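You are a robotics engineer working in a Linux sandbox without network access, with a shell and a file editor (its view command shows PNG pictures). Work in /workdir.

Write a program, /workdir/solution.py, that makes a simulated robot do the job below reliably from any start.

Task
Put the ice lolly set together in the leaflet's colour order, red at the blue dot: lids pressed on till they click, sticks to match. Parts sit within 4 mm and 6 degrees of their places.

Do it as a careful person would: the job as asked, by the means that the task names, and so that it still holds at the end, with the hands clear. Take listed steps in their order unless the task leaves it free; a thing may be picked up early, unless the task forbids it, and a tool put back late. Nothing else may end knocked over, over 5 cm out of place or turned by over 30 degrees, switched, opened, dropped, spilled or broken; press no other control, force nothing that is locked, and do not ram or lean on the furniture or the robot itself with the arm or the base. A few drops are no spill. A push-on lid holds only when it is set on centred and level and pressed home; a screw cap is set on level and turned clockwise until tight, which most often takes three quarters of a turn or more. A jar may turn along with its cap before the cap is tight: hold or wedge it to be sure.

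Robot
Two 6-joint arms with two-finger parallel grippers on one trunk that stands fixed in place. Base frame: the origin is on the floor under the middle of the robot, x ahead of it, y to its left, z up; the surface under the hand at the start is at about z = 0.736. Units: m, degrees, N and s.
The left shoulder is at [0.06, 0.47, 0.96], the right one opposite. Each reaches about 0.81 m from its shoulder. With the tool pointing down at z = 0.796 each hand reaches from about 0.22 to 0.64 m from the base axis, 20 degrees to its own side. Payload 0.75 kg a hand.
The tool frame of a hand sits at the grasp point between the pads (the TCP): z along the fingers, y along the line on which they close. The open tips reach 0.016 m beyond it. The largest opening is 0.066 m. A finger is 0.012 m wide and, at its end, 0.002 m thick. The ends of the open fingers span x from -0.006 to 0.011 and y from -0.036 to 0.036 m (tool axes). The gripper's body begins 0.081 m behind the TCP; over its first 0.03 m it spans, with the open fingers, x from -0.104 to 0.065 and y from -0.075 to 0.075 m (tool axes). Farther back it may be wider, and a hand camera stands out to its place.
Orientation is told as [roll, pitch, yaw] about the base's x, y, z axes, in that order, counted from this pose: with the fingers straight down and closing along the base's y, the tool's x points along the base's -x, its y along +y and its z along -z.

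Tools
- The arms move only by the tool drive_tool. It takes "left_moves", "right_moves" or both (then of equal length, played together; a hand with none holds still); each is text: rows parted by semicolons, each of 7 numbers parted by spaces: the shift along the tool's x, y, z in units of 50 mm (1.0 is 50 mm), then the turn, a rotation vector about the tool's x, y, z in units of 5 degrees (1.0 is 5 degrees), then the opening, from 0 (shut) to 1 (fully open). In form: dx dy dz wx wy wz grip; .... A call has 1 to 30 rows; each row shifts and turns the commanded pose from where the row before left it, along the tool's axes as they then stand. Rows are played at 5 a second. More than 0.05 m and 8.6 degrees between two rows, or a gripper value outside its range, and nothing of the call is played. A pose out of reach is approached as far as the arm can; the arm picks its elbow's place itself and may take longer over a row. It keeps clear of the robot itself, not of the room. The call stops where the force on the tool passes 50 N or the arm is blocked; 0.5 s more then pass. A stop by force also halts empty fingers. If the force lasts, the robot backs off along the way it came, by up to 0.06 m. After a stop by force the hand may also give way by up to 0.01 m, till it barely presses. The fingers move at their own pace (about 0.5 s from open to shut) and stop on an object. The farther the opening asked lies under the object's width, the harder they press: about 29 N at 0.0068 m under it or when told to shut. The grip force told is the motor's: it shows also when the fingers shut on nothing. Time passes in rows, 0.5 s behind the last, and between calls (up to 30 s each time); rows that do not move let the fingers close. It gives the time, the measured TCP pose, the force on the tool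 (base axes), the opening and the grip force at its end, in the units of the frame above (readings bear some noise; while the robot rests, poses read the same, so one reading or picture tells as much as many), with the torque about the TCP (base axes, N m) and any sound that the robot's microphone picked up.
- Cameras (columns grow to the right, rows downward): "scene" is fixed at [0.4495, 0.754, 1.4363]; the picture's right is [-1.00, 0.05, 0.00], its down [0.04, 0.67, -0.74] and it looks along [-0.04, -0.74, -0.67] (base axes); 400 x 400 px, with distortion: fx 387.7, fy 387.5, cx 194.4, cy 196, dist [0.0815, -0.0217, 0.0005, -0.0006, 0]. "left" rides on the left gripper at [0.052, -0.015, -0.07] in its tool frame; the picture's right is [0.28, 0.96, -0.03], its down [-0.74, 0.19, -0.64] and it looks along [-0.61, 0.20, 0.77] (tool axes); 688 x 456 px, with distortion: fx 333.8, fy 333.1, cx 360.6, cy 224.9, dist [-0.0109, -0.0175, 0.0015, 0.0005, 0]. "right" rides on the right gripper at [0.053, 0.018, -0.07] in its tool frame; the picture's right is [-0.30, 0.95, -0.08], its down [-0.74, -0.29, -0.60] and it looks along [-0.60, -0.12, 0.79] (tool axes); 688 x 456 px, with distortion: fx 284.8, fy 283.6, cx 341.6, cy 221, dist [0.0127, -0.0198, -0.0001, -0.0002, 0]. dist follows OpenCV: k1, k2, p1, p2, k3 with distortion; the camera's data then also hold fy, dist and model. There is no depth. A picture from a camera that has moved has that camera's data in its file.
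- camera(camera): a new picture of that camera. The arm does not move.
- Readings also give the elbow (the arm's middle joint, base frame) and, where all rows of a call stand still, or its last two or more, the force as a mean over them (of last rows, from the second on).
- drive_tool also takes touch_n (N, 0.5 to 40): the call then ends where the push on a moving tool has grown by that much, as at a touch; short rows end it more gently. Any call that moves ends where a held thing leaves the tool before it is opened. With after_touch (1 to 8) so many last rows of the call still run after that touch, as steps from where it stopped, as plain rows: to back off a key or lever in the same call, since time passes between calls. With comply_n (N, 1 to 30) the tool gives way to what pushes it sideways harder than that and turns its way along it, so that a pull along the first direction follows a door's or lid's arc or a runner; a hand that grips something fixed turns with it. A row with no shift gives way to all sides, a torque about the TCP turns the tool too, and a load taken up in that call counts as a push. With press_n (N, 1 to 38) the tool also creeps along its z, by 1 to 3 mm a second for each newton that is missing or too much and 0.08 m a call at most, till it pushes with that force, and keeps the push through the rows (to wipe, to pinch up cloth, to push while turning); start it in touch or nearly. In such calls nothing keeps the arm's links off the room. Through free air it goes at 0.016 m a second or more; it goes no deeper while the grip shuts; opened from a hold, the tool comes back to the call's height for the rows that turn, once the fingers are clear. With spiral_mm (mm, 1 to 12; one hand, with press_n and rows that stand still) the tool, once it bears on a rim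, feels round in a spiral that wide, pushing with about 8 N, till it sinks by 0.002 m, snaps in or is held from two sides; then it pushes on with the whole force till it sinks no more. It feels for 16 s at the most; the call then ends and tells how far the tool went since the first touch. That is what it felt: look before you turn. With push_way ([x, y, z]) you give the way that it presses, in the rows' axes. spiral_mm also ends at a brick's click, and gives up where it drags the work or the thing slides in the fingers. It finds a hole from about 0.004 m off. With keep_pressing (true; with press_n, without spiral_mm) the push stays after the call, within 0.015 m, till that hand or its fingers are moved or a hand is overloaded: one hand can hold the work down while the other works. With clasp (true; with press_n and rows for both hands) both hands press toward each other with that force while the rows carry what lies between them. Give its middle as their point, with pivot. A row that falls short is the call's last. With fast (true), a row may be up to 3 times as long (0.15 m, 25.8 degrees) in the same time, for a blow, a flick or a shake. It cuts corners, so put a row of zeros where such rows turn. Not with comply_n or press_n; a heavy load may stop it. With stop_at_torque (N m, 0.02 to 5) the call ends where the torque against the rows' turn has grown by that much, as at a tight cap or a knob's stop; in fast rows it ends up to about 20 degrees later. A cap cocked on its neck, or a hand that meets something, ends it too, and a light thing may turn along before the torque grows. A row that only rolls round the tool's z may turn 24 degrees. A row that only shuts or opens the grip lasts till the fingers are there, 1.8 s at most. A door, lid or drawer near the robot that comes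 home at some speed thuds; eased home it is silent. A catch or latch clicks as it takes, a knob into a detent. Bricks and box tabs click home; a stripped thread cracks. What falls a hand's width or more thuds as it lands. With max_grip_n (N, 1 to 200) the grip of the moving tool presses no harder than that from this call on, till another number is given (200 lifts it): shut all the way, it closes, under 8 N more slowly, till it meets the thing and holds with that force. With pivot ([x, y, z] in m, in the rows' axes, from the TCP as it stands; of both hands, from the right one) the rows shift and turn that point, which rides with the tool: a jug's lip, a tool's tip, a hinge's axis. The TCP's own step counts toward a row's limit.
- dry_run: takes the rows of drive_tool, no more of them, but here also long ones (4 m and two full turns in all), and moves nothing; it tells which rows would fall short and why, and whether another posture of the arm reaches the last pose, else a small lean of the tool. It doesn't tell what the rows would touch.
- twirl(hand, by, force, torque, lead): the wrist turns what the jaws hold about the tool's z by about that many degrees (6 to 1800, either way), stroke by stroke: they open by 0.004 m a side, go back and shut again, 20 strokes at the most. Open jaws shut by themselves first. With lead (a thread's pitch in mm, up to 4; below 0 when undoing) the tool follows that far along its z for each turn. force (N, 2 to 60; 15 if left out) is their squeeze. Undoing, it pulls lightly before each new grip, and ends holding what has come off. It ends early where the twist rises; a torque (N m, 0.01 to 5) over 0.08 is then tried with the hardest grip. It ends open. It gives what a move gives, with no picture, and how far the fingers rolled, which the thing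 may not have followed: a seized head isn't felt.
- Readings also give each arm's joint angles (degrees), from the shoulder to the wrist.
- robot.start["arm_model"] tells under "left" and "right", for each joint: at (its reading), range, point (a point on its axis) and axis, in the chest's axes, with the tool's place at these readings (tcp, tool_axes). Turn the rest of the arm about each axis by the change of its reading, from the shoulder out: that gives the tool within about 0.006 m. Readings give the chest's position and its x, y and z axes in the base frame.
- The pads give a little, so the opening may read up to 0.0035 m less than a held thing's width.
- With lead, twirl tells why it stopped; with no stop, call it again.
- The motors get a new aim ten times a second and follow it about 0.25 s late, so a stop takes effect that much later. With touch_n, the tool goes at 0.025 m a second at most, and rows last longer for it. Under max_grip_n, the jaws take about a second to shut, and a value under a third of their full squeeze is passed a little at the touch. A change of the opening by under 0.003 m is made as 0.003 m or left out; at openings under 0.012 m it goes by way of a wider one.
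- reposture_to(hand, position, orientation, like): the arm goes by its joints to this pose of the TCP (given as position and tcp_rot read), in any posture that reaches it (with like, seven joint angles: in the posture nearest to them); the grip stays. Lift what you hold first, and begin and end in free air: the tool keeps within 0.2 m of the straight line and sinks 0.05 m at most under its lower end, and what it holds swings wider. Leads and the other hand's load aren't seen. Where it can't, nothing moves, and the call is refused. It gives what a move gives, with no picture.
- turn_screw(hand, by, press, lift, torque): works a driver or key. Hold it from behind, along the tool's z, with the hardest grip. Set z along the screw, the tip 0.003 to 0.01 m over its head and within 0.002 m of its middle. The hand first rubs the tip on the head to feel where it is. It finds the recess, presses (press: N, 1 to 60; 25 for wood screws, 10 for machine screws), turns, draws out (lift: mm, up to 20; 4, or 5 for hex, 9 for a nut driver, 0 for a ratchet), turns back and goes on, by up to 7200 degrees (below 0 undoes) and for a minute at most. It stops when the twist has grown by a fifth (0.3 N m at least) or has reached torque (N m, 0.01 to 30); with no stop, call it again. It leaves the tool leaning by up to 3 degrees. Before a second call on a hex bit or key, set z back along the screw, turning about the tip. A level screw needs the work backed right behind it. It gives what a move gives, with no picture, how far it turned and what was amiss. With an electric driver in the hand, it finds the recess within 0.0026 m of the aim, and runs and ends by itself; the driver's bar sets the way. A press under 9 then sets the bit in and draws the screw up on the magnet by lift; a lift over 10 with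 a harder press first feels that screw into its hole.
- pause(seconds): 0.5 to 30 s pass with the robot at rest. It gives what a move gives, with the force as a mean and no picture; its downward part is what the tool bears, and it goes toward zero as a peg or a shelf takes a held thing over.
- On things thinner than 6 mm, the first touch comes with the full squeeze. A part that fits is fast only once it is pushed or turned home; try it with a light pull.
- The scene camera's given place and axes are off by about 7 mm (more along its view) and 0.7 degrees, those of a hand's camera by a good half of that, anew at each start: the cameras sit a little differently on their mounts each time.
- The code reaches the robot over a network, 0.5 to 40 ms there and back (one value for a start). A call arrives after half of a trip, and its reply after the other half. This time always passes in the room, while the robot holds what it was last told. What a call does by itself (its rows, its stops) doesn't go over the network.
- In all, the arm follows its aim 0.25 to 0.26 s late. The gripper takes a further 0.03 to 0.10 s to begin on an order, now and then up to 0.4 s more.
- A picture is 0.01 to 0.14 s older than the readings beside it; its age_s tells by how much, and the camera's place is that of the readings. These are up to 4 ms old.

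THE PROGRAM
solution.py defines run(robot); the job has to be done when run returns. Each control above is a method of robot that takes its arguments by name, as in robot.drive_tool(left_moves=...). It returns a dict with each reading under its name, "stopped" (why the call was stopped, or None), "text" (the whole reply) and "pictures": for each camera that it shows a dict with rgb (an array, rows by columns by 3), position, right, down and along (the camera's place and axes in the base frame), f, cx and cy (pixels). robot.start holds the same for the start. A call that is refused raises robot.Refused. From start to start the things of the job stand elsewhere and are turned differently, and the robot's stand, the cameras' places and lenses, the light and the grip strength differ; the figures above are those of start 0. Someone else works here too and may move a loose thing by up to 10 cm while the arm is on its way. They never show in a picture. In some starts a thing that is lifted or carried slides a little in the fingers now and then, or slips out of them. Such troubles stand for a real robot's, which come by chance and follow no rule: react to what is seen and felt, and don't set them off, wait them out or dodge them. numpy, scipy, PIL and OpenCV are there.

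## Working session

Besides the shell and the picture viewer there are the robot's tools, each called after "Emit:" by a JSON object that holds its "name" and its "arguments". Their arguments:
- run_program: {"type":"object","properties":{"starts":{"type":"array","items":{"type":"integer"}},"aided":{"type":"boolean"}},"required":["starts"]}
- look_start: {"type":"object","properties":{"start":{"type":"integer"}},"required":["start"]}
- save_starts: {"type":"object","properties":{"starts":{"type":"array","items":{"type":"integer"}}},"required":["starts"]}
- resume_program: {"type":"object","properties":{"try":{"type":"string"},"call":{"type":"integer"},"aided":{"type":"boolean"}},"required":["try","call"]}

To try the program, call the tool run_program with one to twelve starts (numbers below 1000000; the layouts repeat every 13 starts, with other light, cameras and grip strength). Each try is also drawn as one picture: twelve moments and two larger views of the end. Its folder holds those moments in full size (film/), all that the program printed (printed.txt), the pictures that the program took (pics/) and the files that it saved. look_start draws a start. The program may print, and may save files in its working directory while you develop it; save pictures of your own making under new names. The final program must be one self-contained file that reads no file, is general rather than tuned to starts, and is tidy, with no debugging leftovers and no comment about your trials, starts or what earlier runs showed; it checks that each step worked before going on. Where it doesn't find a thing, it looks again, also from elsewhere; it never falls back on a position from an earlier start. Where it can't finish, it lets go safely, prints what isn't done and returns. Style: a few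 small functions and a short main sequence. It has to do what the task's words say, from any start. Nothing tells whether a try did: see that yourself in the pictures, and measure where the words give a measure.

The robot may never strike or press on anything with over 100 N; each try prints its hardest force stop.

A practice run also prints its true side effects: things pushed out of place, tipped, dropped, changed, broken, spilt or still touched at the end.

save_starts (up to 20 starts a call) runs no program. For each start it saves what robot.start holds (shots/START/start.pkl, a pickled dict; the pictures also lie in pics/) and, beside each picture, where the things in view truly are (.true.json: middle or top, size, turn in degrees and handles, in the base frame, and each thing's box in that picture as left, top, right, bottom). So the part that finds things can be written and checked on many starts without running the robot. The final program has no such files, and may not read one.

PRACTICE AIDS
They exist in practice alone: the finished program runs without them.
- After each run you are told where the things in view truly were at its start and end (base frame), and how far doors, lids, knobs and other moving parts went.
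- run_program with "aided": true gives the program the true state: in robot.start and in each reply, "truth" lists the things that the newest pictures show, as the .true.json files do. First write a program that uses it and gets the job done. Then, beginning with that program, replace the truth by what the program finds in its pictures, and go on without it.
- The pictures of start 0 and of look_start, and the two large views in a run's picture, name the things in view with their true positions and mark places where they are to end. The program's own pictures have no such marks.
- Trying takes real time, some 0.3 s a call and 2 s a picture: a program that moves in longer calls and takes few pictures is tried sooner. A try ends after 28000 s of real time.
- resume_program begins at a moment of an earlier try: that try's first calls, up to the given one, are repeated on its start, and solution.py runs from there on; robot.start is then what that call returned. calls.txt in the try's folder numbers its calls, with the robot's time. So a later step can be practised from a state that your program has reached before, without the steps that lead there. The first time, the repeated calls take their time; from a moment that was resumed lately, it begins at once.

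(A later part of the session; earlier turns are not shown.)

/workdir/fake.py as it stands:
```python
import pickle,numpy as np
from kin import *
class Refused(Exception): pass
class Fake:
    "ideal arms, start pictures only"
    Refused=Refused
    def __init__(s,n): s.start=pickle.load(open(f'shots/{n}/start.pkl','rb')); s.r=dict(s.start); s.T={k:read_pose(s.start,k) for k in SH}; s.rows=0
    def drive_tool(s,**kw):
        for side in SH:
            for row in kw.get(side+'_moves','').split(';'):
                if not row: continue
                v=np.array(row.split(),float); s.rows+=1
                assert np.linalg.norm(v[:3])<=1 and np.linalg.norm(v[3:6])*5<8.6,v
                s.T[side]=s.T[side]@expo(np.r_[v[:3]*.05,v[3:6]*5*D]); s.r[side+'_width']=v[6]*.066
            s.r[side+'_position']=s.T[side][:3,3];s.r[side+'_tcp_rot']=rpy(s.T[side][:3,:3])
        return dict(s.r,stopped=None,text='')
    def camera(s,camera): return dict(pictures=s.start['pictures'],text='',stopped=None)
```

```bash
cd /workdir && cat src/p7_plan.py src/p8_handle.py
```

```text
# ---------------------------------------------------------------- grasps

# For each kind: heights at which to hold it and its sizes there (mm), and how well it must be lined up (m).
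Kind = namedtuple('Kind', 'holds sizes tolerance')
KINDS = {'mould': Kind((70, 77, 82), (45.4, 25.4), 0.0006), 'lid': Kind((12,), (54, 34), 0.0004),
         'stick': Kind((88, 97), (22.8, 7.5), 0.0003)}
MOULD_WITH_LID = Kind((91,), (54, 34), 0.0006)
# Where a part is to go, and how deep it goes in there (m).
Goal = namedtuple('Goal', 'parent joint offset depth')
# The tool's pose in the part's frame, the width between the pads, the opening to come with, and the share of margins to use up.
Grasp = namedtuple('Grasp', 'cost arm pose width opening slack')
BACK_OFF, LIFT, PAD = shift(z=-0.045), 0.04, shift(z=-0.007)
SKEWS = (-42, -34, -26, -18, -10, 10, 18, 26, 34, 42)


def kind_of(part):
    return MOULD_WITH_LID if part.lid() else KINDS[part.kind]


def goal_pose(goal):
    return rigid(goal.parent.pose() @ goal.joint @ goal.offset)


def held_grasp(part):
    arm = part.parent
    return Grasp(0, arm, inv(rigid(part.pose())) @ arm.tool(), arm.get('width') + MM, FULL_OPENING, 0.75)


def needed_rise(arm, tool):
    """How far the tool has to rise for the hand to be just clear of the table."""
    return max(0, arm.scene.pose()[2, 3] + 0.002 - carry(tool, arm.hand(0.03).corners)[:, 2].min())


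def effort(grasp, tool, lift, opening, obstacles):
    """What it costs to bring the tool to a pose, along its fingers or from above; infinite if it cannot be done."""
    arm, postures, gap = grasp.arm, [], 0.008
    if (rise := needed_rise(arm, tool)) > 0.012:
        return np.inf
    for pose in (tool, shift(z=lift) @ tool, tool @ BACK_OFF):
        postures.append(arm.solve(shift(z=rise) @ pose, grasp.slack))
        if postures[-1] is None or tool[2, 2] > -0.2:
            return np.inf
    for q in (*postures, (postures[0] + postures[1]) / 2, (postures[0] + postures[2]) / 2):
        gap = clearance(arm.bodies(q, opening, load=False), obstacles, gap)
        if gap < 0.002 * (1 - grasp.slack):
            return np.inf
    return max(map(strain, postures)) + 2 * (1 + tool[2, 2]) + 400 * (0.008 - gap) + 200 * rise


def grasps(scene, part, pose, slack=0.0, skews=(0,)):
    """All ways to take the part at this pose, the cheapest first."""
    kind, obstacles, found = kind_of(part), scene.obstacles(part)[1:], []
    leans = range(-172, 181, 3 if slack else 8)
    for arm, skew, quarter, lean, hold in itertools.product(scene.arms, skews, range(4), leans, kind.holds):
        tool = pose @ shift(z=hold * MM * scene.scale()) @ turn(z=(quarter * 90 + skew) * DEG) @ turn(y=(180 - lean) * DEG) @ PAD
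        if tool[2, 2] < -0.3 and abs(tool[2, 1]) < 0.3 and not (skew and quarter % 2):
            across, width = np.roll(kind.sizes, quarter) * MM * scene.scale()
            width = width * math.cos(skew * DEG) + across * abs(math.sin(skew * DEG))
            blind = max(0, 0.05 - norm((inv(pose) @ tool @ arm.nominal_mount)[:2, 3]))
            extra = abs(skew) / 10 + 60 * blind + kind.holds.index(hold) + RNG.uniform(0, max(0, part.tries - 2))
            for opening in (min(width + room, FULL_OPENING) for room in (0.018, 0.01)):
                grasp = Grasp(0, arm, inv(pose) @ shift(z=needed_rise(arm, tool)) @ tool, width, opening, slack)
                cost = effort(grasp, tool, LIFT, opening, obstacles) + extra + 150 * (width + 0.018 - opening)
                if cost < np.inf:
                    found.append(grasp._replace(cost=cost))
                    break
    return sorted(found, key=lambda grasp: grasp.cost)


def best_way(scene, part, options, goal):
    """The cheapest grasp that also brings the part to the goal, either way round: (cost, grasp, goal)."""
    best, obstacles = (np.inf, None, None), scene.obstacles(part)[1:]
    ends = [(end, goal_pose(end)) for end in (goal, goal._replace(offset=goal.offset @ turn(z=math.pi)))]
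    for grasp, (end, pose) in itertools.product(options, ends):
        if grasp.cost < best[0]:
            cost = grasp.cost + effort(grasp, pose @ grasp.pose, goal.depth + 0.015, grasp.width + 0.008, obstacles)
            best = (cost, grasp, end) if cost < best[0] else best
    return best


def stopovers(scene, part):
    """Groups of free places where the part could be set down to be taken anew, the best group first."""
    obstacles, room = scene.obstacles(part)[1:], Shape([block(100, 100, 0, 100, 45)], step=10)
    places = [at for at in itertools.product(np.arange(0.26, 0.56, 0.05), np.arange(-0.3, 0.31, 0.06))
              if clearance([(room, shift(*at, scene.pose()[2, 3]))], obstacles, 0.01) >= 0.01]
    if part.kind == 'stick' and scene.holder.parent:
        slots = [Goal(scene.holder, shift(x * MM, 0, 8 * MM), np.eye(4), 0.03) for x in SLOTS]
        others = [stick.pose()[:3, 3] for stick in scene.sticks.values() if stick.root() is scene]
        yield [slot for slot in slots if all(norm(goal_pose(slot)[:3, 3] - foot) > 0.03 for foot in others)]
    for rotation in [ON_SIDE] if part.kind == 'stick' else [np.eye(4), ON_SIDE, ON_END]:
        yield [Goal(scene, shift(*np.divide(at, scene.scale())), turn(z=yaw * DEG) @ resting(part.shape, rotation), 0)
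               for at in places for yaw in range(0, 180 if rotation[2, 2] > 0.5 else 360, 36)]


def plan_stopover(scene, part, options, onward, group):
    """A way to one of the stopovers from which one of the onward grasps can take the part: (cost, grasp, stopover)."""
    best = np.inf, None, None
    for stop in group:
        later = best_way(scene, part, onward, stop)[0]
        if later < best[0]:
            cost, grasp, stop = best_way(scene, part, options, stop)
            best = (cost + later, grasp, stop) if cost + later < best[0] else best
    return best


def ways(scene, part):
    """Ever bolder tries to find a way for the part: straight to its goal, then by stopovers."""
    options, onward, pose = {}, {}, rigid(part.pose())
    for slack in (0, 0.3, 0.55):
        options[slack] = grasps(scene, part, pose, slack) if part.root() is scene else [held_grasp(part)]
        if not options[slack] and part.parent is scene:
            options[slack] = grasps(scene, part, pose, slack, SKEWS)
        yield best_way(scene, part, options[slack], part.goal)
        onward[slack] = grasps(scene, part, goal_pose(part.goal), slack)
    for group, slack in itertools.product(stopovers(scene, part), (0, 0.3)):
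        if options[slack]:
            yield plan_stopover(scene, part, options[slack], onward[slack], group)


def plan_move(scene, part):
    """A grasp and where to bring the part with it."""
    for _, grasp, end in ways(scene, part):
        if grasp:
            return grasp, end
    part.tries += 2
    raise Trouble(f'there is no way to bring the {part} to its place')


# ---------------------------------------------------------------- handling

HELD_PLAY, TABLE_PLAY, TIPPED = spread(1.5, 0.7, 1.5, 1.2, 2, 1.2), spread(3, 3, 1, 2, 2, 4), spread(0, 0, 1, 4, 4, 0)
HOME_PLAY = {'mould': spread(0.7, 0.7, 0.3, 1.5, 1.5, 1.5), 'lid': spread(0.4, 0.4, 0.5, 0.6, 0.6, 1), 'stick': SEAT_PLAY['stick']}
SHOULDER, TIPS, SEATED, POCKET = np.eye(6)[1], np.array([0.002, 0, 0.016]), 0.002, 0.004


def look_at(scene, arms, part, least=SEEN):
    if scene.look(arms, part)[part.lid() or part] < least:
        (part.lid() or part).lose()
        raise Trouble(f'the {part} is not where it was')


def misfit(part, goal):
    """The shift and turn of a part against a goal."""
    return untwist(inv(goal_pose(goal)) @ rigid(part.pose()))


def tool_over(part, goal, height):
    """The tool pose that holds the part so high over its goal."""
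    return goal_pose(goal) @ shift(z=height) @ inv(rigid(part.pose())) @ part.parent.tool()


def foot(part):
    """The middle of a held part's lower end in the tool frame."""
    return carry(inv(part.parent.tool()), part.pose()[:3, 3])


def squeezed(part, arm):
    """The part's pose in the hand once the pads have centred and squared it."""
    local = inv(arm.pose()) @ part.pose()
    axis = local[:3, abs(np.array(kind_of(part).sizes) * MM - arm.get('width')).argmin()]
    local = inv(PAD) @ turn(*Rotation.align_vectors([(0, 1, 0)], [axis * np.sign(axis[1])])[0].as_rotvec()) @ PAD @ local
    return shift(y=-local[1, 3]) @ local


def pick(scene, part, grasp):
    """Take a part and lift it clear."""
    arm = grasp.arm
    travel(arm, arm.reach(rigid(part.pose()) @ grasp.pose @ BACK_OFF))
    arm.grip(grasp.opening)
    for short, least in ((0.025, SEEN), (0, DIMLY_SEEN)):
        look_at(scene, [arm], part, least)
        pose = rigid(part.pose()) @ grasp.pose
        settle(arm, pose @ shift(z=(inv(pose) @ arm.tool())[2, 3]), np.zeros(3), 0.002, 0.004)
        glide(arm, pose @ shift(z=-short))
    settle(arm, pose, np.zeros(3), 0.001)
    log(' at grasp', untwist(inv(pose) @ arm.tool()) / UNIT) #dbg
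    arm.grip(0)
    log(' width', arm.get('width'), grasp.width) #dbg
    if not 0.4 * grasp.width < arm.get('width') < grasp.width + 0.004:
        arm.grip(grasp.opening)
        part.lose()
        raise Trouble(f'the fingers missed the {part}')
    up = part.pose()[:3, 2] * (part.goal.depth + 0.02) if part.parent is part.goal.parent else (0, 0, LIFT)
    part.attach(arm, np.eye(4), squeezed(part, arm), HELD_PLAY)
    glide(arm, shift(*up) @ arm.tool(), 0.008, learn=False)
    scene.look([arm], part)
    log(' in hand', untwist(inv(grasp.pose) @ inv(rigid(part.pose())) @ arm.tool()) / UNIT) #dbg


def watch(scene, part, goal):
    """Set the free hand's camera across the line of sight of the working one. Returns the arms that can see."""
    arm, mouth = part.parent, goal_pose(goal) @ shift(z=goal.depth * scene.scale())
    points = carry(mouth, np.vstack([ring(46, 26, 8), ring(20, 10, 20), ring(20, 10, 40)]))
    sight = points.mean(0) - arm.camera()[:3, 3]
    low = tool_over(part, goal, 0)
    avoid = [body for pose in (arm.tool(), low, low @ BACK_OFF) for body in arm.bodies(arm.solve(pose, np.inf), load=False)]
    shunned = np.array([sight / norm(sight), mouth[:3, 0]])
    q = viewpoint(arm.other, points, 0.2, lambda q, eye: (shunned @ eye[:3, 2]) ** 2 @ (4, 2), (20, 32, 45, 58), avoid)
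    try:
        travel(arm.other, q)
    except Trouble:
        return [arm]
    log(' observer at %.2f, cos %.2f' % (norm(arm.other.camera()[:3, 3] - mouth[:3, 3]), unit(sight) @ unit(mouth[:3, 3] - arm.other.camera()[:3, 3]))) #dbg
    return [arm, arm.other]


def height_over(scene, eyes, part, goal):
    """Measure a held part and its seat anew; returns the part's height over the seat's mouth."""
    seen = scene.look(eyes, goal.parent, part)
    if not any(seen[link] >= SEEN for link in goal.parent.chain()):
        goal.parent.chain()[0].lose()
        raise Trouble(f'the {goal.parent} is not to be seen')
    if seen[part.lid() or part] < DIMLY_SEEN:
        raise Trouble(f'the {part} is not to be seen in the fingers')
    log(' misfit', misfit(part, goal) / UNIT - (0, 0, goal.depth * scene.scale() / MM, 0, 0, 0), goal.parent in seen) #dbg
    return misfit(part, goal)[2] - goal.depth * scene.scale()


def sink(arm, point, depth):
    """Lower a point of the tool frame by the shoulder alone."""
    nudge(arm, SHOULDER * depth / -arm.slopes(point)[2, 1], learn=False)


def line_up(scene, eyes, part, goal, aside):
    """Hold the part just over the mouth of its seat, as seen in the newest pictures. Returns how high."""
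    arm, mouth = part.parent, goal.depth * scene.scale()
    height_over(scene, eyes, part, goal)
    settle(arm, tool_over(part, goal, mouth + 0.007), foot(part), 0.002, 0.003)
    arm.relax(0.7 * SHOULDER)
    for _ in range(4):
        height_over(scene, eyes, part, goal)
        if trim(arm, foot(part), carry(goal_pose(goal), np.r_[aside, mouth]), kind_of(part).tolerance):
            break
    log(' pre', misfit(part, goal) / UNIT - (0, 0, mouth / MM, 0, 0, 0)) #dbg
    return misfit(part, goal)[2] - mouth


def enter(scene, eyes, part, goal):
    """Dip the part's lower end into its seat, after a miss again close by. Returns the tool pose that seats it."""
    arm = part.parent
    for attempt in range(8):
        height = line_up(scene, eyes, part, goal, RNG.standard_normal(2) * 0.12 * MM * attempt)
        seated = tool_over(part, goal, 0)
        for depth in (max(0.002, height + 0.004), 0.003):
            sink(arm, foot(part), depth)
            height = height_over(scene, eyes, part, goal)
            log(' PECK', attempt, '%.1f' % (height / MM)) #dbg
            if height < -0.0025:
                return seated
            if height > -0.0008:
                break
        sink(arm, foot(part), height - 0.008)
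    raise Trouble(f'the {part} does not go in')


def slide_in(scene, eyes, part, goal):
    """Bring a mould or stick down to the bottom of its seat. A mould that lands beside its pocket is dipped into it."""
    arm = part.parent
    glide(arm, shift(z=0.005) @ enter(scene, eyes, part, goal), 0.008, learn=False)
    sink(arm, foot(part), max(0, misfit(part, goal)[2] + MM * (part.kind == 'mould')))
    log(' down', misfit(part, goal) / UNIT) #dbg
    if part.kind == 'mould' and height_over(scene, eyes, part, goal._replace(depth=0)) > SEATED:
        sink(arm, foot(part), -0.007)
        enter(scene, eyes, part, goal._replace(depth=POCKET))


def snap_on(scene, eyes, lid, goal):
    """Set a lid into its mould and press it home. A click on the way means that it is home already."""
    clicks = scene.clicks
    try:
        enter(scene, eyes, lid, goal)
        press(lid.parent, foot(lid))
    except Trouble:
        if scene.clicks == clicks:
            raise


def press(arm, point):
    """Push a point of the tool frame straight down, ever harder till it clicks or slips, and ease off to a light push."""
    rest, give = arm.read + arm.sag, -arm.slopes(point)[2] / STIFFNESS
    for force in range(4, 45, 4):
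        height = arm.reading()[2, 3]
        going = arm.send(arm.between(arm.aim, rest + give * force) + [rest + give * force])
        log(' press', force, arm.get('force'), (arm.aim - arm.read) / DEG, arm.get('position')) #dbg
        if not going or (force > 20 and arm.load() and arm.reading()[2, 3] < height - 0.8 * MM):
            break
    arm.send(arm.between(arm.aim, rest + give * 6))


def let_go(scene, arm):
    """Open the fingers as wide as there is room."""
    obstacles = scene.obstacles()[1:]
    openings = np.minimum(arm.get('width') + np.array([0.009, 0.014, 0.02, 0.028]), FULL_OPENING)
    arm.grip(max(openings, key=lambda opening: opening / 8 + clearance(arm.bodies(None, opening, False), obstacles, 0.005)))


def sits(part, leeway):
    """Whether a part stands straight in its seat, no higher than by the leeway."""
    error = inv(goal_pose(part.goal)) @ rigid(part.pose())
    return part.parent is part.goal.parent and error[2, 3] < leeway and error[2, 2] > math.cos(4 * DEG)


def question(scene, parts):
    """Before a look that is to judge these parts: allow that the moulds among them have tipped."""
    for part in parts:
        if part.parent is scene.stand:
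            scene.belief.loosen(part.slot, TIPPED)


def judge(part):
    """Note whether a part sits as it should. A mould under a loose lid has to wait till that is settled."""
    lid = part.lid()
    if part.goal and part.parent is part.goal.parent and part.root() and (not lid or lid.clicked):
        part.done = part.clicked if part.kind == 'lid' else sits(part, POCKET if lid else SEATED)
        log(' JUDGE', part, untwist(inv(part.joint @ part.offset) @ part.local()) / UNIT, part.done) #dbg
        if part.done:
            part.attach(part.parent, part.joint, part.offset, HOME_PLAY[part.kind])


def check(scene, eyes, part):
    """Look how a part sits that has just been left, and what it sits in."""
    question(scene, part.chain())
    look_at(scene, eyes, part)
    for link in part.chain():
        judge(link)


def place(scene, part, goal):
    """Bring the held part to a goal and let go."""
    arm, eyes, clicks = part.parent, [part.parent], scene.clicks
    travel(arm, arm.reach(tool_over(part, goal, goal.depth * scene.scale() + (0.02 if goal.depth else 0.035))))
    if goal.depth:
        eyes = watch(scene, part, goal)
        (snap_on if part.kind == 'lid' else slide_in)(scene, eyes, part, goal)
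    else:
        settle(arm, tool_over(part, goal, 0.006 + needed_rise(arm, tool_over(part, goal, 0))), np.zeros(3), 0.003)
        sink(arm, np.zeros(3), 0.007)
    let_go(scene, arm)
    part.attach(*goal[:3], SEAT_PLAY[part.kind] if goal.depth else TABLE_PLAY)
    part.done = part.clicked = part.kind == 'lid' and scene.clicks > clicks
    glide(arm, arm.tool() @ BACK_OFF, 0.008)
    check(scene, eyes, part)


def tamp(scene, lid):
    """Press a lid that lies in its mould home with the fingertips."""
    options, clicks = grasps(scene, lid, rigid(lid.pose())), scene.clicks
    grasp = min(options, key=lambda grasp: grasp.cost + 30 * grasp.pose[2, 2]) if options else plan_move(scene, lid)[0]
    log('TAMP', desc(grasp)) #dbg
    arm, on_tray = grasp.arm, shift(*(0, 0, 0.011) - carry(grasp.pose, TIPS)) @ grasp.pose
    travel(arm, arm.reach(rigid(lid.pose()) @ shift(z=0.03) @ on_tray))
    arm.grip(0.013)
    look_at(scene, [arm], lid, DIMLY_SEEN)
    for height in (0.02, 0.008):
        settle(arm, rigid(lid.pose()) @ shift(z=height) @ on_tray, TIPS, 0.0012)
    with contextlib.suppress(Trouble):
        glide(arm, rigid(lid.pose()) @ on_tray, learn=False)
        press(arm, TIPS)
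    lid.done = lid.clicked = scene.clicks > clicks
    glide(arm, shift(z=0.03) @ arm.tool(), learn=False)
    check(scene, [arm], lid)
    lid.done = lid.clicked = lid.clicked or sits(lid, SEATED / 2)
```

```bash
cd /workdir && cat src/p9_job.py src/dev.py src/go.py lg.sh off.py ck.py
```

```text
# ---------------------------------------------------------------- the job

PLACES = np.mgrid[0.26:0.75:0.04, -0.46:0.57:0.04, 0.78:0.79].reshape(3, -1).T
MIDDLE = PLACES[(abs(PLACES[:, :2] - (0.38, 0.02)) < (0.1, 0.17)).all(1)]
OUT_OF_REACH, TRIES = 50, 10


def own_half(arm, places):
    return places[places[:, 1] * np.sign(arm.shoulder[1]) > -0.05]


def review(scene, views):
    """Hold the loose things against fresh views, and search these for whatever is missing."""
    for part in scene.parts[::-1]:
        if part.root() is scene and not part.done and len(best := clearest(scene, part, views)[:3]) > 1:
            if scene.track(best, part) < SEEN:
                log(' gone', part) #dbg
                part.lose()
    for part in scene.parts:
        if not part.parent and find(scene, part, views):
            log(' found', part, 'on', part.parent, part.centre() / MM, rigid(part.pose())[2, :3], '%.2f' % DEV['share']) #dbg
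            judge(part)
            if part is scene.stand and not orient(scene, views):
                part.lose()


def explore(scene):
    """Picture the table from both hands till the stand, its dot and the leaflet are found; then find the parts."""
    views, calibrated = [], False
    for _ in range(4):
        for arm in scene.arms:
            views += survey(arm, MIDDLE, 4, [])
            views += survey(arm, own_half(arm, PLACES), 7, views)
        calibrated = calibrated or calibrate(scene, views)
        log('explore', calibrated, len(views), scene.scale()) #dbg
        if calibrated and read_leaflet(scene, views):
            return review(scene, views)
    raise Trouble('the stand, its dot or the leaflet was not found')


def search(scene, part):
    """Look for a lost thing, first round where it was last seen, then all over the table."""
    views, arms = [], [arm for arm in scene.arms if not arm.load()]
    for radius in (0.12, 0.22, np.inf) if part.last_seen is not None else (np.inf,):
        log('SEARCH', part, radius) #dbg
        near = PLACES if radius == np.inf else PLACES[norm((PLACES - part.last_seen)[:, :2], axis=1) < radius]
        for arm in arms:
            places = own_half(arm, near) if len(arms) > 1 else near
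            views += survey(arm, places, (3 + len(places) // 40) * (len(places) > 3), views)
        if views:
            review(scene, views)
        if part.parent:
            return
    part.tries += 5
    raise Trouble(f'the {part} was not found')


def cost_of(scene, part, goals):
    options = grasps(scene, part, rigid(part.pose())) if part.root() and scene.stand.parent else []
    return [min(best_way(scene, part, options, goal)[0], OUT_OF_REACH) if options else OUT_OF_REACH for goal in goals]


def assign(scene):
    """Give each mould a window within its reach, and each lid and stick its place in the leaflet's order."""
    windows = [Goal(scene.stand, shift(x * MM, 0, 47 * MM), shift(z=-42 * MM), 0.0451) for x in WINDOWS]
    costs = {mould: cost_of(scene, mould, windows) for mould in scene.moulds}
    row = min(itertools.permutations(scene.moulds), key=lambda row: sum(costs[mould][k] for k, mould in enumerate(row)))
    for window, mould, colour in zip(windows, row, scene.order):
        mould.goal = window
        scene.lids[colour].goal = Goal(mould, shift(z=79 * MM), np.eye(4), 0.006)
        scene.sticks[colour].goal = Goal(scene.lids[colour], shift(z=-56.5 * MM), np.eye(4), 0.0666)


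def next_part(scene):
    """The part in a hand, or the next by the leaflet's steps: the hardest first, while there is most room.

    What has failed again and again waits till the others are out of its way.
    """
    held = [part for part in scene.parts if part.parent in scene.arms]
    ranks = {part: (part.tries // 3, list(KINDS).index(part.kind), part.parent is not None) for part in scene.parts
             if part.goal and not part.done and part.tries < TRIES and (part.kind == 'mould' or part.goal.parent.done)}
    first = held or [part for part in ranks if ranks[part] == min(ranks.values())]
    return max(first, key=lambda part: cost_of(scene, part, [part.goal])[0] % OUT_OF_REACH, default=None)


def advance(scene, part):
    """Bring a part to its place, or to a stopover on the way there."""
    for needed in (part.goal.parent, part, *(lid for lid in scene.lids.values() if lid.clicked and lid.goal.parent is part)):
        if not needed.root():
            search(scene, needed.chain()[0])
    if part.done or not (part.root() and part.goal.parent.root()):
        return
    if part.kind == 'lid' and part.tries % 3 and sits(part, POCKET):
        return tamp(scene, part)
    if part.root() is scene:
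        grasp = plan_move(scene, part)[0]
        log('MOVE', part, desc(grasp), grasp.slack) #dbg
        pick(scene, part, grasp)
    place(scene, part, plan_move(scene, part)[1])


def set_aside(scene, part):
    """Put a held part down on a free place; failing that, let it go where it is."""
    arm = part.parent
    ways = [best_way(scene, part, [held_grasp(part)], stop) for group in stopovers(scene, part) for stop in group if not stop.depth]
    with contextlib.suppress(Trouble):
        if stop := min(ways, key=lambda way: way[0], default=[None])[-1]:
            place(scene, part, stop)
    if arm.load():
        arm.grip(arm.get('width') + 0.01)
        part.lose()


def recover(scene, arm):
    """After trouble: feel whether the hand still holds its part, and rise clear. A stubborn part is put down."""
    part = arm.load()
    arm.grip(arm.opening)
    if part and arm.get('width') < 0.0015:
        part.lose()
    with contextlib.suppress(Trouble):
        for _ in range(4):
            if arm.tool()[2, 3] < scene.pose()[2, 3] + 0.24:
                glide(arm, shift(z=0.02) @ arm.tool(), learn=False)
    if arm.load() and part.tries >= 3:
        set_aside(scene, part)


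def assemble(scene):
    checkpoint(scene) #dbg
    while scene.stand.tries < TRIES and (part := next_part(scene)):
        part.tries += 1
        try:
            advance(scene, part)
        except Trouble as trouble:
            print(f'{part}: {trouble}')
            log('TROUBLE', trouble) #dbg
            for arm in scene.arms:
                recover(scene, arm)
        checkpoint(scene) #dbg


def inspect(scene):
    """Look at the set from both hands and judge its parts anew. Tells whether all is done."""
    if scene.stand.parent:
        places = PLACES[norm((PLACES - scene.stand.centre())[:, :2], axis=1) < 0.13]
        views = [view for arm in scene.arms for view in survey(arm, places, 2, [])]
        built = [part for part in scene.parts if scene.stand in part.chain()]
        question(scene, built)
        shares = [scene.track(clearest(scene, part, views)[:3], part) for part in built]
        for part, share in zip(built, shares):
            log(' FINAL', part, '%.2f' % share) #dbg
            if share < DIMLY_SEEN and not any(other.parent is part for other in built):
                part.lose()
            judge(part)
    return all(part.done for part in scene.parts if part.goal)


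def run(robot):
    scene = Scene(robot)
    try:
        explore(scene)
        assign(scene)
        for _ in range(3):
            assemble(scene)
            if inspect(scene):
                break
            for part in scene.parts:
                part.tries = min(part.tries, TRIES - 4)
        for arm in scene.arms:
            travel(arm, PARKED)
    except (Trouble, robot.Refused) as trouble:
        print(trouble)
    undone = [str(part) for part in scene.parts if part.kind in KINDS and not part.done]
    print('Not done: ' + ', '.join(undone) if undone else 'The lolly set is put together.')


# ================================================================ dev harness
import pickle, time, sys, traceback, os, io, base64, zlib
np.set_printoptions(suppress=True, precision=2, linewidth=200, floatmode='fixed')
UNIT = spread(1, 1, 1, 1, 1, 1)
FITS, DEV = [], dict(n=0, file=None, pics=True)
T0 = time.time()
def unit(v): return v / norm(v)
def log(*a):
    if DEV['file']: print('#%d' % DEV['n'], *a, file=DEV['file'], flush=True)
def desc(p):
    g = p.pose; return '%s%s%+d%s' % (p.arm.side[0], 'se'[int(abs(g[0, 1]) > .72)], round(math.degrees(math.acos(-g[2, 2])) * np.sign(-g[2, 0])), 'k' if .1 < abs(g[0, 1]) < .9 else '')
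def overlay(scene, view, parts=None, z=1):
    im = np.clip(view.rgb[:, :, ::-1], 0, 255).astype(np.uint8).copy()
    if z != 1: im = cv2.resize(im, None, fx=z, fy=z, interpolation=cv2.INTER_CUBIC)
    for p in parts or scene.placed():
        if not p.root(): continue
        e = outline(view, p, inv(view.pose) @ p.pose(), *scene.around(view, p))
        for u in e.pixels: cv2.circle(im, tuple(np.round(((u + .5) * z - .5) * 16).astype(int)), 10, (255, 0, 255), -1, cv2.LINE_AA, 4)
    return im[::-1, ::-1].copy()
def report(scene):
    for view in {id(f[0]): f[0] for f in FITS}.values():
        fs = [f for f in FITS if f[0] is view]
        if not hasattr(view, 'n') or view.n < DEV['n'] - 1: continue
        log('  pic', view.n, view.arm.side[0], ' '.join(p.kind + ':' + ('-' if f is None else '%.2f/%d/%d' % (f.quality, m, f.count)) for v, p, f, m in fs))
        if DEV['pics']: cv2.imwrite('o%04d.jpg' % view.n, overlay(scene, view, list({f[1] for f in fs})), [1, 90])
    FITS.clear()
_snap = Scene.snap
def snap(self, arm):
    v = _snap(self, arm); v.n = DEV['n']; return v
Scene.snap = snap
Scene.__str__ = lambda s: 'table'
class Tap:
    def __init__(s, robot):
        s.r, s.start, s.Refused, s.log = robot, robot.start, robot.Refused, []
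    def __getattr__(s, name):
        if name.startswith('__'): raise AttributeError(name)
        def call(**kw):
            if DEV['pics'] and time.time() - T0 > DEV.get('limit', 3000): log('TIME LIMIT'); print('DEV TIME LIMIT'); raise KeyboardInterrupt
            t = time.time(); r = getattr(s.r, name)(**kw); DEV['n'] += 1; DEV[name] = DEV.get(name, 0) + np.array([time.time() - t, 1])
            s.log.append((name, kw, dict(r, pictures={c: dict(p, rgb=None) for c, p in r.get('pictures', {}).items()})))
            extra = [l for l in r['text'].split('\n') if l.strip() and not l.startswith(('left', 'right', 'chest', 't:', 'stops so'))]
            if name == 'drive_tool' and (extra or r['stopped']): log('  TEXT', extra)
            return r
        return call
class Pick(pickle.Pickler):
    def persistent_id(s, o):
        if isinstance(o, Tap): return 'tap'
        if isinstance(o, type) and globals().get(o.__name__) is o: return 'class ' + o.__name__
        for k, v in SHAPES.items():
            if o is v: return 'shape ' + k
def thaw(data, tap):
    u = pickle.Unpickler(io.BytesIO(data))
    u.persistent_load = lambda p: tap if p == 'tap' else globals()[p[6:]] if p.startswith('class') else SHAPES[p[6:]]
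    scene, DEV['n'], RNG.bit_generator.state = u.load()
    return scene
def checkpoint(scene):
    log('CHECKPOINT cpu %.0f' % time.process_time(), DEV.get('camera'), DEV.get('drive_tool'))
    if DEV['pics']: Pick(open('ck%04d.pkl' % DEV['n'], 'wb')).dump((scene, DEV['n'], RNG.bit_generator.state))
    DEV['parts'] = DEV.get('parts', 99) - 1
    if DEV['parts'] < 0: raise KeyboardInterrupt
_run = run
def run(robot):
    global Scene, assign, explore
    tap = Tap(robot); DEV['file'] = DEV['file'] or open('log.txt', 'w')
    if 'CK' in globals():
        scene = thaw(zlib.decompress(base64.b64decode(CK)), tap); keep = Scene
        def Scene(robot):
            global Scene
            Scene = keep; return scene
        assign = explore = lambda *a: None
    try: _run(tap)
    except KeyboardInterrupt: pass
    except BaseException: log(traceback.format_exc()); print('CRASH', traceback.format_exc()[-200:])
    finally: pickle.dump(dict(start=tap.start, log=tap.log), open('log.pkl', 'wb'))
# lg.sh RUN [from [to [pattern to hide]]]
awk -v a=${2:-0} -v b=${3:-999999} '{if(substr($1,1,1)=="#")n=substr($1,2)+0} n>=a && n<=b' runs/$1/log.txt | grep -v "${4:-^ \|trim\|settle\|pic \|misfit\|pred\|press\|at grasp\|width}" | cut -c1-200
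import sys,pickle,time,importlib,os,glob
os.system('python3 /workdir/build.py off')
import main as S
from main import *
from mont import mont
from truth import things
class Stub:
    def __init__(s,start): s.start=start
def getlog(path):
    path=path if '/' in path else 'runs/'+path
    L=pickle.load(open(path+'/log.pkl','rb'));files=sorted(glob.glob(path+'/pics/*.png'),key=lambda f:int(os.path.basename(f).split('_')[0]));cams=[r for n,k,r in L['log'] if n=='camera']
    for r,f in zip(cams,files[len(files)-len(cams):]):
        for p in r['pictures'].values(): p['file']=f
    return L
def pic(p):
    return p if p['rgb'] is not None else dict(p,rgb=cv2.imread(p['file'])[:,:,::-1])
def load(path,upto=None):
    L=getlog(path);scene=Scene(Stub(L['start']));views=[]
    for i,(n,k,r) in enumerate(L['log'][:upto]):
        if n=='drive_tool':
            for a in scene.arms: a.reply=r;a.note(a.solve(a.reading(),np.inf))
        if n=='camera':
            a=scene.arms[k['camera']=='right'];views.append(View(pic(r['pictures'][a.side]),a));views[-1].truth=r.get('truth');views[-1].n=i+1
    return scene,views
def yaw(p): T=p.pose();return math.degrees(math.atan2(T[1,0],T[0,0]))
def truthify(scene,n):
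    th=things(n%13);s=scene.scale();m=iter(scene.moulds);z0=[t for t in th if t['name']=='lolly stand'][0]['foot_top_z'][0]
    for t in th:
        k=t['name'].split()[-1];c=t['name'].split()[0]
        p={'holder':scene.holder,'lid':scene.lids.get(c),'stick':scene.sticks.get(c)}.get(k) if k!='mould' else next(m,None)
        if p: p.attach(scene,shift(*np.array(t['centre'][:2])/s,.008*(k=='stick')),turn(z=t['yaw']*DEG),spread(3,3,.5,2,2,2) if k=='stick' else spread(3,3,.3,.1,.1,1.5))
class End(BaseException): pass
class Replay:
    class Refused(Exception): pass
        s.L=getlog(path);s.start=s.L['start'];s.stop=1e9
        t=open('runs/'+path+'/log.txt').readline();s.base=int(t.split()[0][1:]) if 'CHECKPOINT' in t else 0
    def __getattr__(s,name):
        def call(**kw):
            i=DEV['n']-s.base
            if i>=len(s.L['log']) or DEV['n']>=s.stop or s.L['log'][i][0]!=name or set(kw)!=set(s.L['log'][i][1]) or kw.get('camera')!=s.L['log'][i][1].get('camera'): raise End(DEV['n'])
            r=s.L['log'][i][2]
            return dict(r,pictures={c:pic(p) for c,p in r['pictures'].items()})
        return call
def replay(path,ck=None,stop=1e9,quiet=False):
    "returns (scene, {function name: its locals}) where the replay ended"
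    R=Replay(path);R.stop=stop;tap=Tap(R);DEV.update(n=0,pics=False,file=None if quiet else sys.stdout)
    keep=S.Scene,S.assign,S.explore
    if ck:
        scene=thaw(open('runs/%s/ck%04d.pkl'%(path,ck),'rb').read(),tap);S.Scene=lambda r:scene;S.assign=S.explore=lambda *a:None
    try: S.run(tap)
    except BaseException as e:
        print('ENDED',repr(e));tb=e.__traceback__;F={}
        while tb: F[tb.tb_frame.f_code.co_name]=dict(tb.tb_frame.f_locals);tb=tb.tb_next
        return F['run']['scene'],F
    finally: S.Scene,S.assign,S.explore=keep
def ckpt(path,ck): return thaw(open('runs/%s/ck%04d.pkl'%(path,ck),'rb').read(),None)
def zoom(scene,view,parts,z=3,pad=25):
    "crop round parts[0]; green = matched edge samples, red = not"
    im=cv2.resize(np.clip(view.rgb[:,:,::-1],0,255).astype(np.uint8),None,fx=z,fy=z,interpolation=cv2.INTER_CUBIC);box=None
    for p in parts:
        e=outline(view,p,inv(view.pose)@p.pose(),*scene.around(view,p))
        if not len(e.pixels): continue
        f=contrasts(view.channels(p.colour),e,1).max(1)
        for u,c in zip(e.pixels,f): cv2.circle(im,tuple(np.round(((u+.5)*z-.5)*16).astype(int)),16,(0,255,0) if c>.8 else (0,0,255),-1,cv2.LINE_AA,4)
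        if box is None: c=view.project(carry(inv(view.pose)@p.pose(),p.shape.corners))[0];box=np.int32(np.maximum(c.min(0)-pad,0)*z),np.int32((c.max(0)+pad)*z)
    return im[box[0][1]:box[1][1],box[0][0]:box[1][0]][::-1,::-1].copy()
VIEWS={}
def _keep(self,arm,f=Scene.snap):
    v=f(self,arm);VIEWS[v.n]=v;return v
Scene.snap=_keep
# usage: ck.py RUNDIR CALL [parts] [key=value..] -> builds solution.py that resumes from that checkpoint
import sys,base64,zlib,os
d=open('runs/%s/ck%04d.pkl'%(sys.argv[1],int(sys.argv[2])),'rb').read()
open('src/ckpt.py','w').write("CK=%r\nDEV.update(parts=%s,%s)\n"%(base64.b64encode(zlib.compress(d)).decode(),sys.argv[3] if len(sys.argv)>3 else 99,','.join(sys.argv[4:])))
os.system('python3 build.py dev ckpt go')
```

```bash
cd /workdir && echo == 147; sh lg.sh 019_start147 0 200 'trim\|settle\|pic \|misfit' | head -50; echo == 141; sh lg.sh 019_start141 0 200 'trim\|settle\|pic \|misfit' | head -40; ls runs/019_start147 | head -20 | tr '\n' ' '; cat truth.py; cat t18.py t8.py
```

```text
== 147
#66  dot [0.00 3.25]
#66 explore True 22 0.9969396976050895
#66  found wood holder on table [561.51  93.32 753.08] [ 0.00 -0.00  1.00] 0.85
#66  found white mould on table [783.36 -74.68 758.43] [-1.00  0.01  0.02] 0.86
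#66  found white mould on table [660.96  73.84 776.57] [-0.00 -0.00  1.00] 0.82
#66  found white mould on table [538.62 260.45 775.15] [ 0.00 -0.00  1.00] 0.83
#66  found white mould on table [628.21 296.61 774.95] [0.00 0.00 1.00] 0.78
#66  found red lid on table [ 450.07 -197.81  741.13] [ 0.00 -0.00  1.00] 0.97
#66  found yellow lid on table [ 568.80 -175.08  741.27] [ 0.00 -0.00  1.00] 0.94
#66  found green lid on table [ 579.75 -294.80  741.25] [ 0.00 -0.00  1.00] 0.97
#66  found blue lid on table [510.11 -92.75 741.11] [ 0.00 -0.00  1.00] 0.91
#66  found red stick on wood holder [540.60  72.84 793.46] [-0.00  0.05  1.00] 0.87
#66  found yellow stick on wood holder [548.68  18.99 791.94] [-0.00  0.03  1.00] 0.97
#66  found green stick on wood holder [574.23 166.16 792.76] [0.00 0.03 1.00] 1.00
#66  found blue stick on wood holder [562.67 117.61 793.44] [ 0.00 -0.03  1.00] 0.99
#66 CHECKPOINT cpu 45 [17.12 22.00] [160.89  44.00]
#66 MOVE white mould ls+12 0
#75  at grasp [-0.04 -0.40  0.73  0.10 -0.31  0.11]
#76  width 0.0236 0.02522857186939632
#78  in hand [ 0.37 -0.35  0.59 -0.38  0.01  0.13]
#81  observer at 0.21, cos 0.19
#91  pre [-1.63 -1.14 -2.00  0.08  0.75  0.53]
#94  PECK 0 -0.9
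#97  PECK 0 -3.8
#99  down [-0.94 -1.15  0.60  0.05  0.35 -0.19]
#105  JUDGE white mould [-0.10 -0.66 -0.21 -0.00 -0.23 -0.06] True
#105 CHECKPOINT cpu 51 [27.75 37.00] [227.72  68.00]
#105 MOVE white mould ls+4 0
#112  at grasp [ 0.67 -0.56 -0.07  0.23 -0.23  0.05]
#113  width 0.0238 0.02521626118121967
#115  in hand [ 0.77 -0.17  0.28 -0.07 -0.28  0.21]
#118  observer at 0.28, cos 0.45
#120   nudged white mould
#130  pre [ 0.22 -0.06  0.24  0.62  0.72 -0.13]
#133  PECK 0 -1.4
#136  PECK 0 -1.5
#152  pre [0.79 0.63 2.45 0.32 0.05 0.13]
#155  PECK 1 -4.1
#157  down [-0.60 -1.48  0.35 -0.16  0.17  0.08]
#163  JUDGE white mould [-0.24 -0.65 -0.10  0.09 -0.01  0.11] True
#163 CHECKPOINT cpu 58 [43.25 62.00] [276.42 101.00]
#163 TROUBLE there is no way to bring the white mould to its place
#173 CHECKPOINT cpu 65 [43.25 62.00] [290.32 111.00]
#173 MOVE white mould ls+44k 0.3
#188  at grasp [ 0.13 -0.40  0.99  0.08  0.09  0.24]
#189  width 0.0241 0.042423128757317775
#191  in hand [ 4.40  3.42  1.47 17.19  0.05 18.17]
#194  observer at 0.22, cos 0.10
#196   nudged white mould
== 141
#61  dot [0.00 0.65]
#61 explore True 22 1.0854183082371678
#61  found wood holder on table [578.37 108.18 773.49] [-0.00 -0.00  1.00] 0.93
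#61  found white mould on table [572.88 267.17 799.06] [ 0.00 -0.00  1.00] 0.73
#61  found white mould on table [ 804.70 -101.91  778.55] [-1.00  0.01  0.01] 0.70
#61  found red lid on table [356.90 -40.05 761.92] [0.00 0.00 1.00] 0.97
#61  found yellow lid on table [560.68 -52.12 761.78] [-0.00  0.00  1.00] 0.86
#61  found green lid on table [ 589.28 -183.69  761.45] [ 0.00 -0.00  1.00] 0.97
#61  found blue lid on table [ 491.78 -248.42  761.11] [ 0.00 -0.00  1.00] 0.98
#61  found red stick on wood holder [574.22 134.00 817.57] [-0.00 -0.03  1.00] 0.95
#61  found yellow stick on wood holder [584.04  26.09 817.51] [ 0.00 -0.03  1.00] 0.99
#61  found green stick on wood holder [573.07 189.13 816.94] [-0.00  0.03  1.00] 1.00
#61  found blue stick on wood holder [583.40  80.77 815.58] [0.00 0.04 1.00] 0.95
#61 CHECKPOINT cpu 54 [16.60 22.00] [133.02  39.00]
#61 SEARCH white mould inf
#96  gone white mould
#96  found white mould on table [360.43 354.39 796.55] [0.00 0.00 1.00] 0.77
#96  found white mould on table [659.48 168.67 796.64] [-0.00 -0.00  1.00] 0.80
#96 MOVE white mould ls+28 0
#110  at grasp [ 1.21  0.94  1.17 -0.11  0.33 -0.14]
#111  width 0.0267 0.02745084335450288
#113  in hand [-1.19 -0.95 -3.50 -1.90 -0.86  0.01]
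#116  observer at 0.21, cos 0.37
#133  pre [ 0.29  0.29  0.66 -0.27 -0.04 -0.04]
#136  PECK 0 -2.5
#139  PECK 0 -5.4
#141  down [ 1.40 -1.56  0.63  0.04 -0.12  0.39]
#147   nudged white mould
#147  JUDGE white mould [-0.76  1.28 -0.25  1.38  0.65 -1.20] True
#147 CHECKPOINT cpu 84 [37.74 53.00] [300.93  94.00]
#147 SEARCH white mould inf
#187  found white mould on table [ 813.47 -101.75  775.28] [-1.00 -0.01 -0.01] 0.73
#187 TROUBLE there is no way to bring the white mould to its place
#189 CHECKPOINT cpu 103 [46.77 67.00] [405.78 122.00]
#189 MOVE white mould ls+4 0
calls.txt ck0066.pkl ck0105.pkl ck0163.pkl ck0173.pkl ck0219.pkl ck0259.pkl ck0304.pkl ck0421.pkl ck0487.pkl ck0535.pkl ck0576.pkl ck0586.pkl ck0589.pkl ck0591.pkl ck0605.pkl ck0608.pkl ck0610.pkl ck0621.pkl ck0623.pkl import json
def things(s):
    th={}
    for k in (s,s+13):
      for c in ['scene','left','right']:
        try: J=json.load(open(f'shots/{k}/pics/000_{c}.true.json'))['things']
        except FileNotFoundError: continue
        for t in J: th.setdefault((t['name'],) if 'mould' not in t['name'] else (t['name'],round(t['centre'][0],3),t['yaw']),t)
    return list(th.values())
from off import *
import resource
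mem=lambda:resource.getrusage(0).ru_maxrss//1024
for run in sys.argv[1:]:
    run,_,upto=run.partition(':')
    upto=int(upto) if upto else int([l for l in open('runs/%s/log.txt'%run) if 'explore' in l][0].split()[0][1:])
    scene,views=load(run,upto);t=time.time();DEV['file']=io.StringIO()
    print(run,calibrate(scene,views),read_leaflet(scene,views),DEV['file'].getvalue()[3:].strip(),end=' ')
    for p in scene.parts[1:]:
        ok=find(scene,p,views);FITS.clear()
        print(('%.0f'%(100*DEV['share'])+('' if rigid(p.pose())[2,2]>.9 else '!LYING')) if ok else 'MISS(%s)'%p,end=' ')
    print('| %d MB %.0f s'%(mem(),time.time()-t),flush=True)
from off import *
import fake
def world(n):
    scene=Scene(fake.Fake(n));th=things(n);st=[t for t in th if t['name']=='lolly stand'][0]
    scene.belief.x[scene.slot]=math.log(st['size'][0]/.292),st['foot_top_z'][0]-.738;scene.unseen=[]
    scene.stand.attach(scene,shift(*np.array(st['centre'][:2])/scene.scale()),turn(z=st['yaw']*DEG),np.zeros(6));truthify(scene,n)
    lf={0:(.774,.005,-105,.429),4:(.784,.114,-89,.389),2:(.82,.167,-90,.4),5:(.766,.055,-83,.41),6:(.76,.161,-88,.41)}
    for t in th:
        if t['name']=='leaflet': lf[n]=(*t['centre'][:2],t['yaw'],t['size'][0])
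    x,y,a,w=lf.get(n,(.8,0,-90,.42))
    scene.leaflet=Shape([(ring(w*1000, 200, 0, at=(0, 100)), ring(w*1000, 10, 280, at=(0, 167)))], step=15),shift(x,y,scene.pose()[2,3])@turn(z=a*DEG)@shift(y=-.235*w)
    return scene
def desc(p):
    g=p.pose;return '%s%s%+d%s'%(p.arm.side[0],'se'[int(abs(g[0,1])>.72)],round(math.degrees(math.acos(-g[2,2]))*np.sign(-g[2,0])),'k' if .1<abs(g[0,1])<.9 else '')
if __name__=='__main__':
  for n in map(int,sys.argv[1:]):
    scene=world(n);t=time.time();line=f'{n}: '
    J=[[(m,Goal(scene.stand,shift(x*MM,0,47*MM),shift(z=-.042),.046)) for m,x in zip(scene.moulds,WINDOWS)]]
    J+=[[(scene.lids[c],Goal(m,shift(z=79*MM),np.eye(4),.006)) for c,m in zip(COLOURS,scene.moulds)]]
    J+=[[(scene.sticks[c],Goal(scene.lids[c],shift(z=-55.9*MM),np.eye(4),.066)) for c in COLOURS]]
    for jobs in J:
      while jobs:
        costs=[best_way(scene,p,grasps(scene,p,rigid(p.pose())),g)[0] for p,g in jobs]
        i=int(np.argmax([c if c<np.inf else -1 for c in costs]));p,g=jobs.pop(i);line+=p.colour[0]+':'
        for k in range(3):
            try: p.goal=g;gr,end=plan_move(scene,p)
            except Trouble: line+='XXXX';break
            line+=desc(gr);p.attach(*end[:3],np.zeros(6))
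            if end.parent is g.parent: break
            line+='>H>' if end.parent is scene.holder else '>' if end.offset[2,2]>.5 else '>L>'
        p.attach(*g[:3],np.zeros(6));line+='(%.0f) '%costs[i]
    print(line,'%.0fs'%(time.time()-t))
```

```bash
cd /workdir && sh lg.sh 019_start132 | head -90
```

```text
#63  dot [0.00 1.58]
#63 explore True 22 1.0710625366345368
#63  found wood holder on table [628.93  71.24 758.45] [ 0.00 -0.00  1.00] 0.78
#63  found white mould on table [343.30 277.12 783.68] [0.00 0.00 1.00] 0.81
#63  found white mould on table [493.15 436.03 781.91] [-0.00 -0.00  1.00] 0.80
#63  found white mould on table [414.38 383.45 781.20] [-0.00 -0.00  1.00] 0.82
#63  found white mould on table [479.46 335.41 781.23] [-0.00 -0.00  1.00] 0.81
#63  found red lid on table [ 670.88 -315.29  744.75] [-0.00 -0.00  1.00] 0.95
#63  found yellow lid on table [ 587.53 -172.10  744.61] [-0.00 -0.00  1.00] 0.95
#63  found green lid on table [ 374.96 -232.37  744.94] [-0.00 -0.00  1.00] 0.97
#63  found blue lid on table [ 478.00 -276.03  744.93] [0.00 0.00 1.00] 0.97
#63  found red stick on wood holder [630.45  98.60 801.13] [-0.00 -0.03  1.00] 0.83
#63  found yellow stick on wood holder [627.30  44.50 802.25] [0.00 0.04 1.00] 0.83
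#63  found green stick on wood holder [640.54 150.95 800.27] [0.00 0.03 1.00] 0.98
#63  found blue stick on wood holder [618.27  -7.85 799.66] [ 0.00 -0.03  1.00] 0.99
#63 CHECKPOINT cpu 52 [17.99 22.00] [150.12  41.00]
#63 MOVE white mould ls+4 0
#75  in hand [-0.16 -0.70  1.43 -0.86 -0.02  0.06]
#78  observer at 0.27, cos 0.70
#80   nudged white mould
#92  pre [-0.98  0.70 -1.23 -0.59  0.66  0.60]
#95  PECK 0 -1.9
#98  PECK 0 -2.1
#115  pre [ 0.17  0.55  1.14 -0.36  1.16 -0.20]
#118  PECK 1 -0.2
#130  pre [-0.87  0.99 -0.07 -0.31  0.56  0.83]
#133  PECK 2 -3.7
#135  down [ 0.15 -0.95  1.49 -0.23 -0.06  0.34]
#141   nudged white mould
#141  JUDGE white mould [-1.16  0.36 -0.19  0.65  1.50 -0.15] True
#141 CHECKPOINT cpu 62 [39.04 55.00] [237.76  86.00]
#141 MOVE white mould le+4 0
#154  in hand [ 2.06 -0.30  1.56 -0.14  0.31  0.22]
#157  observer at 0.21, cos 0.12
#168  pre [ 0.37 -0.52  2.75  0.07 -0.11  0.29]
#171  PECK 0 -2.2
#174  PECK 0 -2.5
#188  pre [-0.93  0.20 -0.43  0.67  0.05  0.59]
#191  PECK 1 -6.1
#193  down [-0.80  1.10  1.45  0.27  0.09  0.12]
#199  JUDGE white mould [-0.13  0.62 -0.17  0.01 -0.50  0.23] True
#199 CHECKPOINT cpu 69 [54.88 80.00] [291.58 119.00]
#199 MOVE white mould le+4 0
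#211  in hand [-0.97 -0.09 -1.32  0.33 -0.29 -0.27]
#214  observer at 0.27, cos 0.09
#232  pre [ 0.11 -0.29  0.34  0.30 -1.03 -0.70]
#235  PECK 0 -2.2
#238  PECK 0 -2.8
#240  down [ 0.85  1.92  1.47  0.57 -0.50 -0.14]
#246  JUDGE white mould [ 0.60  0.43  0.04 -0.28 -0.02 -0.12] True
#246 CHECKPOINT cpu 75 [66.69 99.00] [345.44 147.00]
#246 MOVE white mould le+4 0
#257  in hand [-0.22 -0.21 -0.41  0.14  0.07 -0.05]
#260  observer at 0.21, cos 0.14
#262   nudged white mould
#273  pre [ 0.18  0.21  0.53  0.20 -0.70  0.28]
#276  PECK 0 -6.6
#278  down [ 0.33  0.54  1.28  0.12 -0.48 -0.18]
#284  JUDGE white mould [ 0.10 -0.16  0.14 -0.59 -0.17  0.11] True
#284 CHECKPOINT cpu 79 [ 75.87 114.00] [391.38 170.00]
#284 MOVE yellow lid re+60 0
#299  in hand [-0.80 -0.51  1.79 -0.83  0.56  0.02]
#304  observer at 0.22, cos -0.38
#317  pre [ 0.23 -0.28 -0.12  0.69  0.13  0.70]
#320  PECK 0 -1.8
#323  PECK 0 -2.1
#326   nudged white stand
#341  pre [-0.39 -0.05  0.75  0.09  0.14  0.08]
#344  PECK 1 -3.2
#349   TEXT ['heard: snap']
#354   nudged white stand
#354  JUDGE white mould [ 1.34  0.33  0.56  0.32 -0.34 -0.92] True
#354  JUDGE yellow lid [-0.01  0.02 -0.19  0.08 -0.01 -0.37] True
#354 CHECKPOINT cpu 84 [ 90.23 135.00] [484.81 219.00]
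#354 MOVE red lid rs+44 0
#358 TROUBLE the red lid is not where it was
#365 CHECKPOINT cpu 85 [ 91.04 136.00] [501.21 229.00]
#365 SEARCH red lid 0.12
#374  found red lid on table [ 751.94 -307.75  746.12] [ 0.00 -0.00  1.00] 0.98
#374 MOVE red lid rs+47k 0.3
#386   nudged red lid
#386  in hand [-1.67 -0.45  1.57  8.99 -0.29  8.24]
#388  observer at 0.22, cos -0.15
#398  pre [-0.67  1.41 -0.33  0.57 -0.16  0.08]
#401  PECK 0 -5.0
#408   TEXT ['heard: snap']
#413  JUDGE white mould [-0.55  1.11 -0.33  1.40 -0.79 -0.50] True
#413  JUDGE red lid [ 0.10  0.18 -0.44  1.60 -1.05 -0.22] True
#413 CHECKPOINT cpu 89 [100.87 150.00] [580.99 263.00]
#413 MOVE green lid rs+4 0
```

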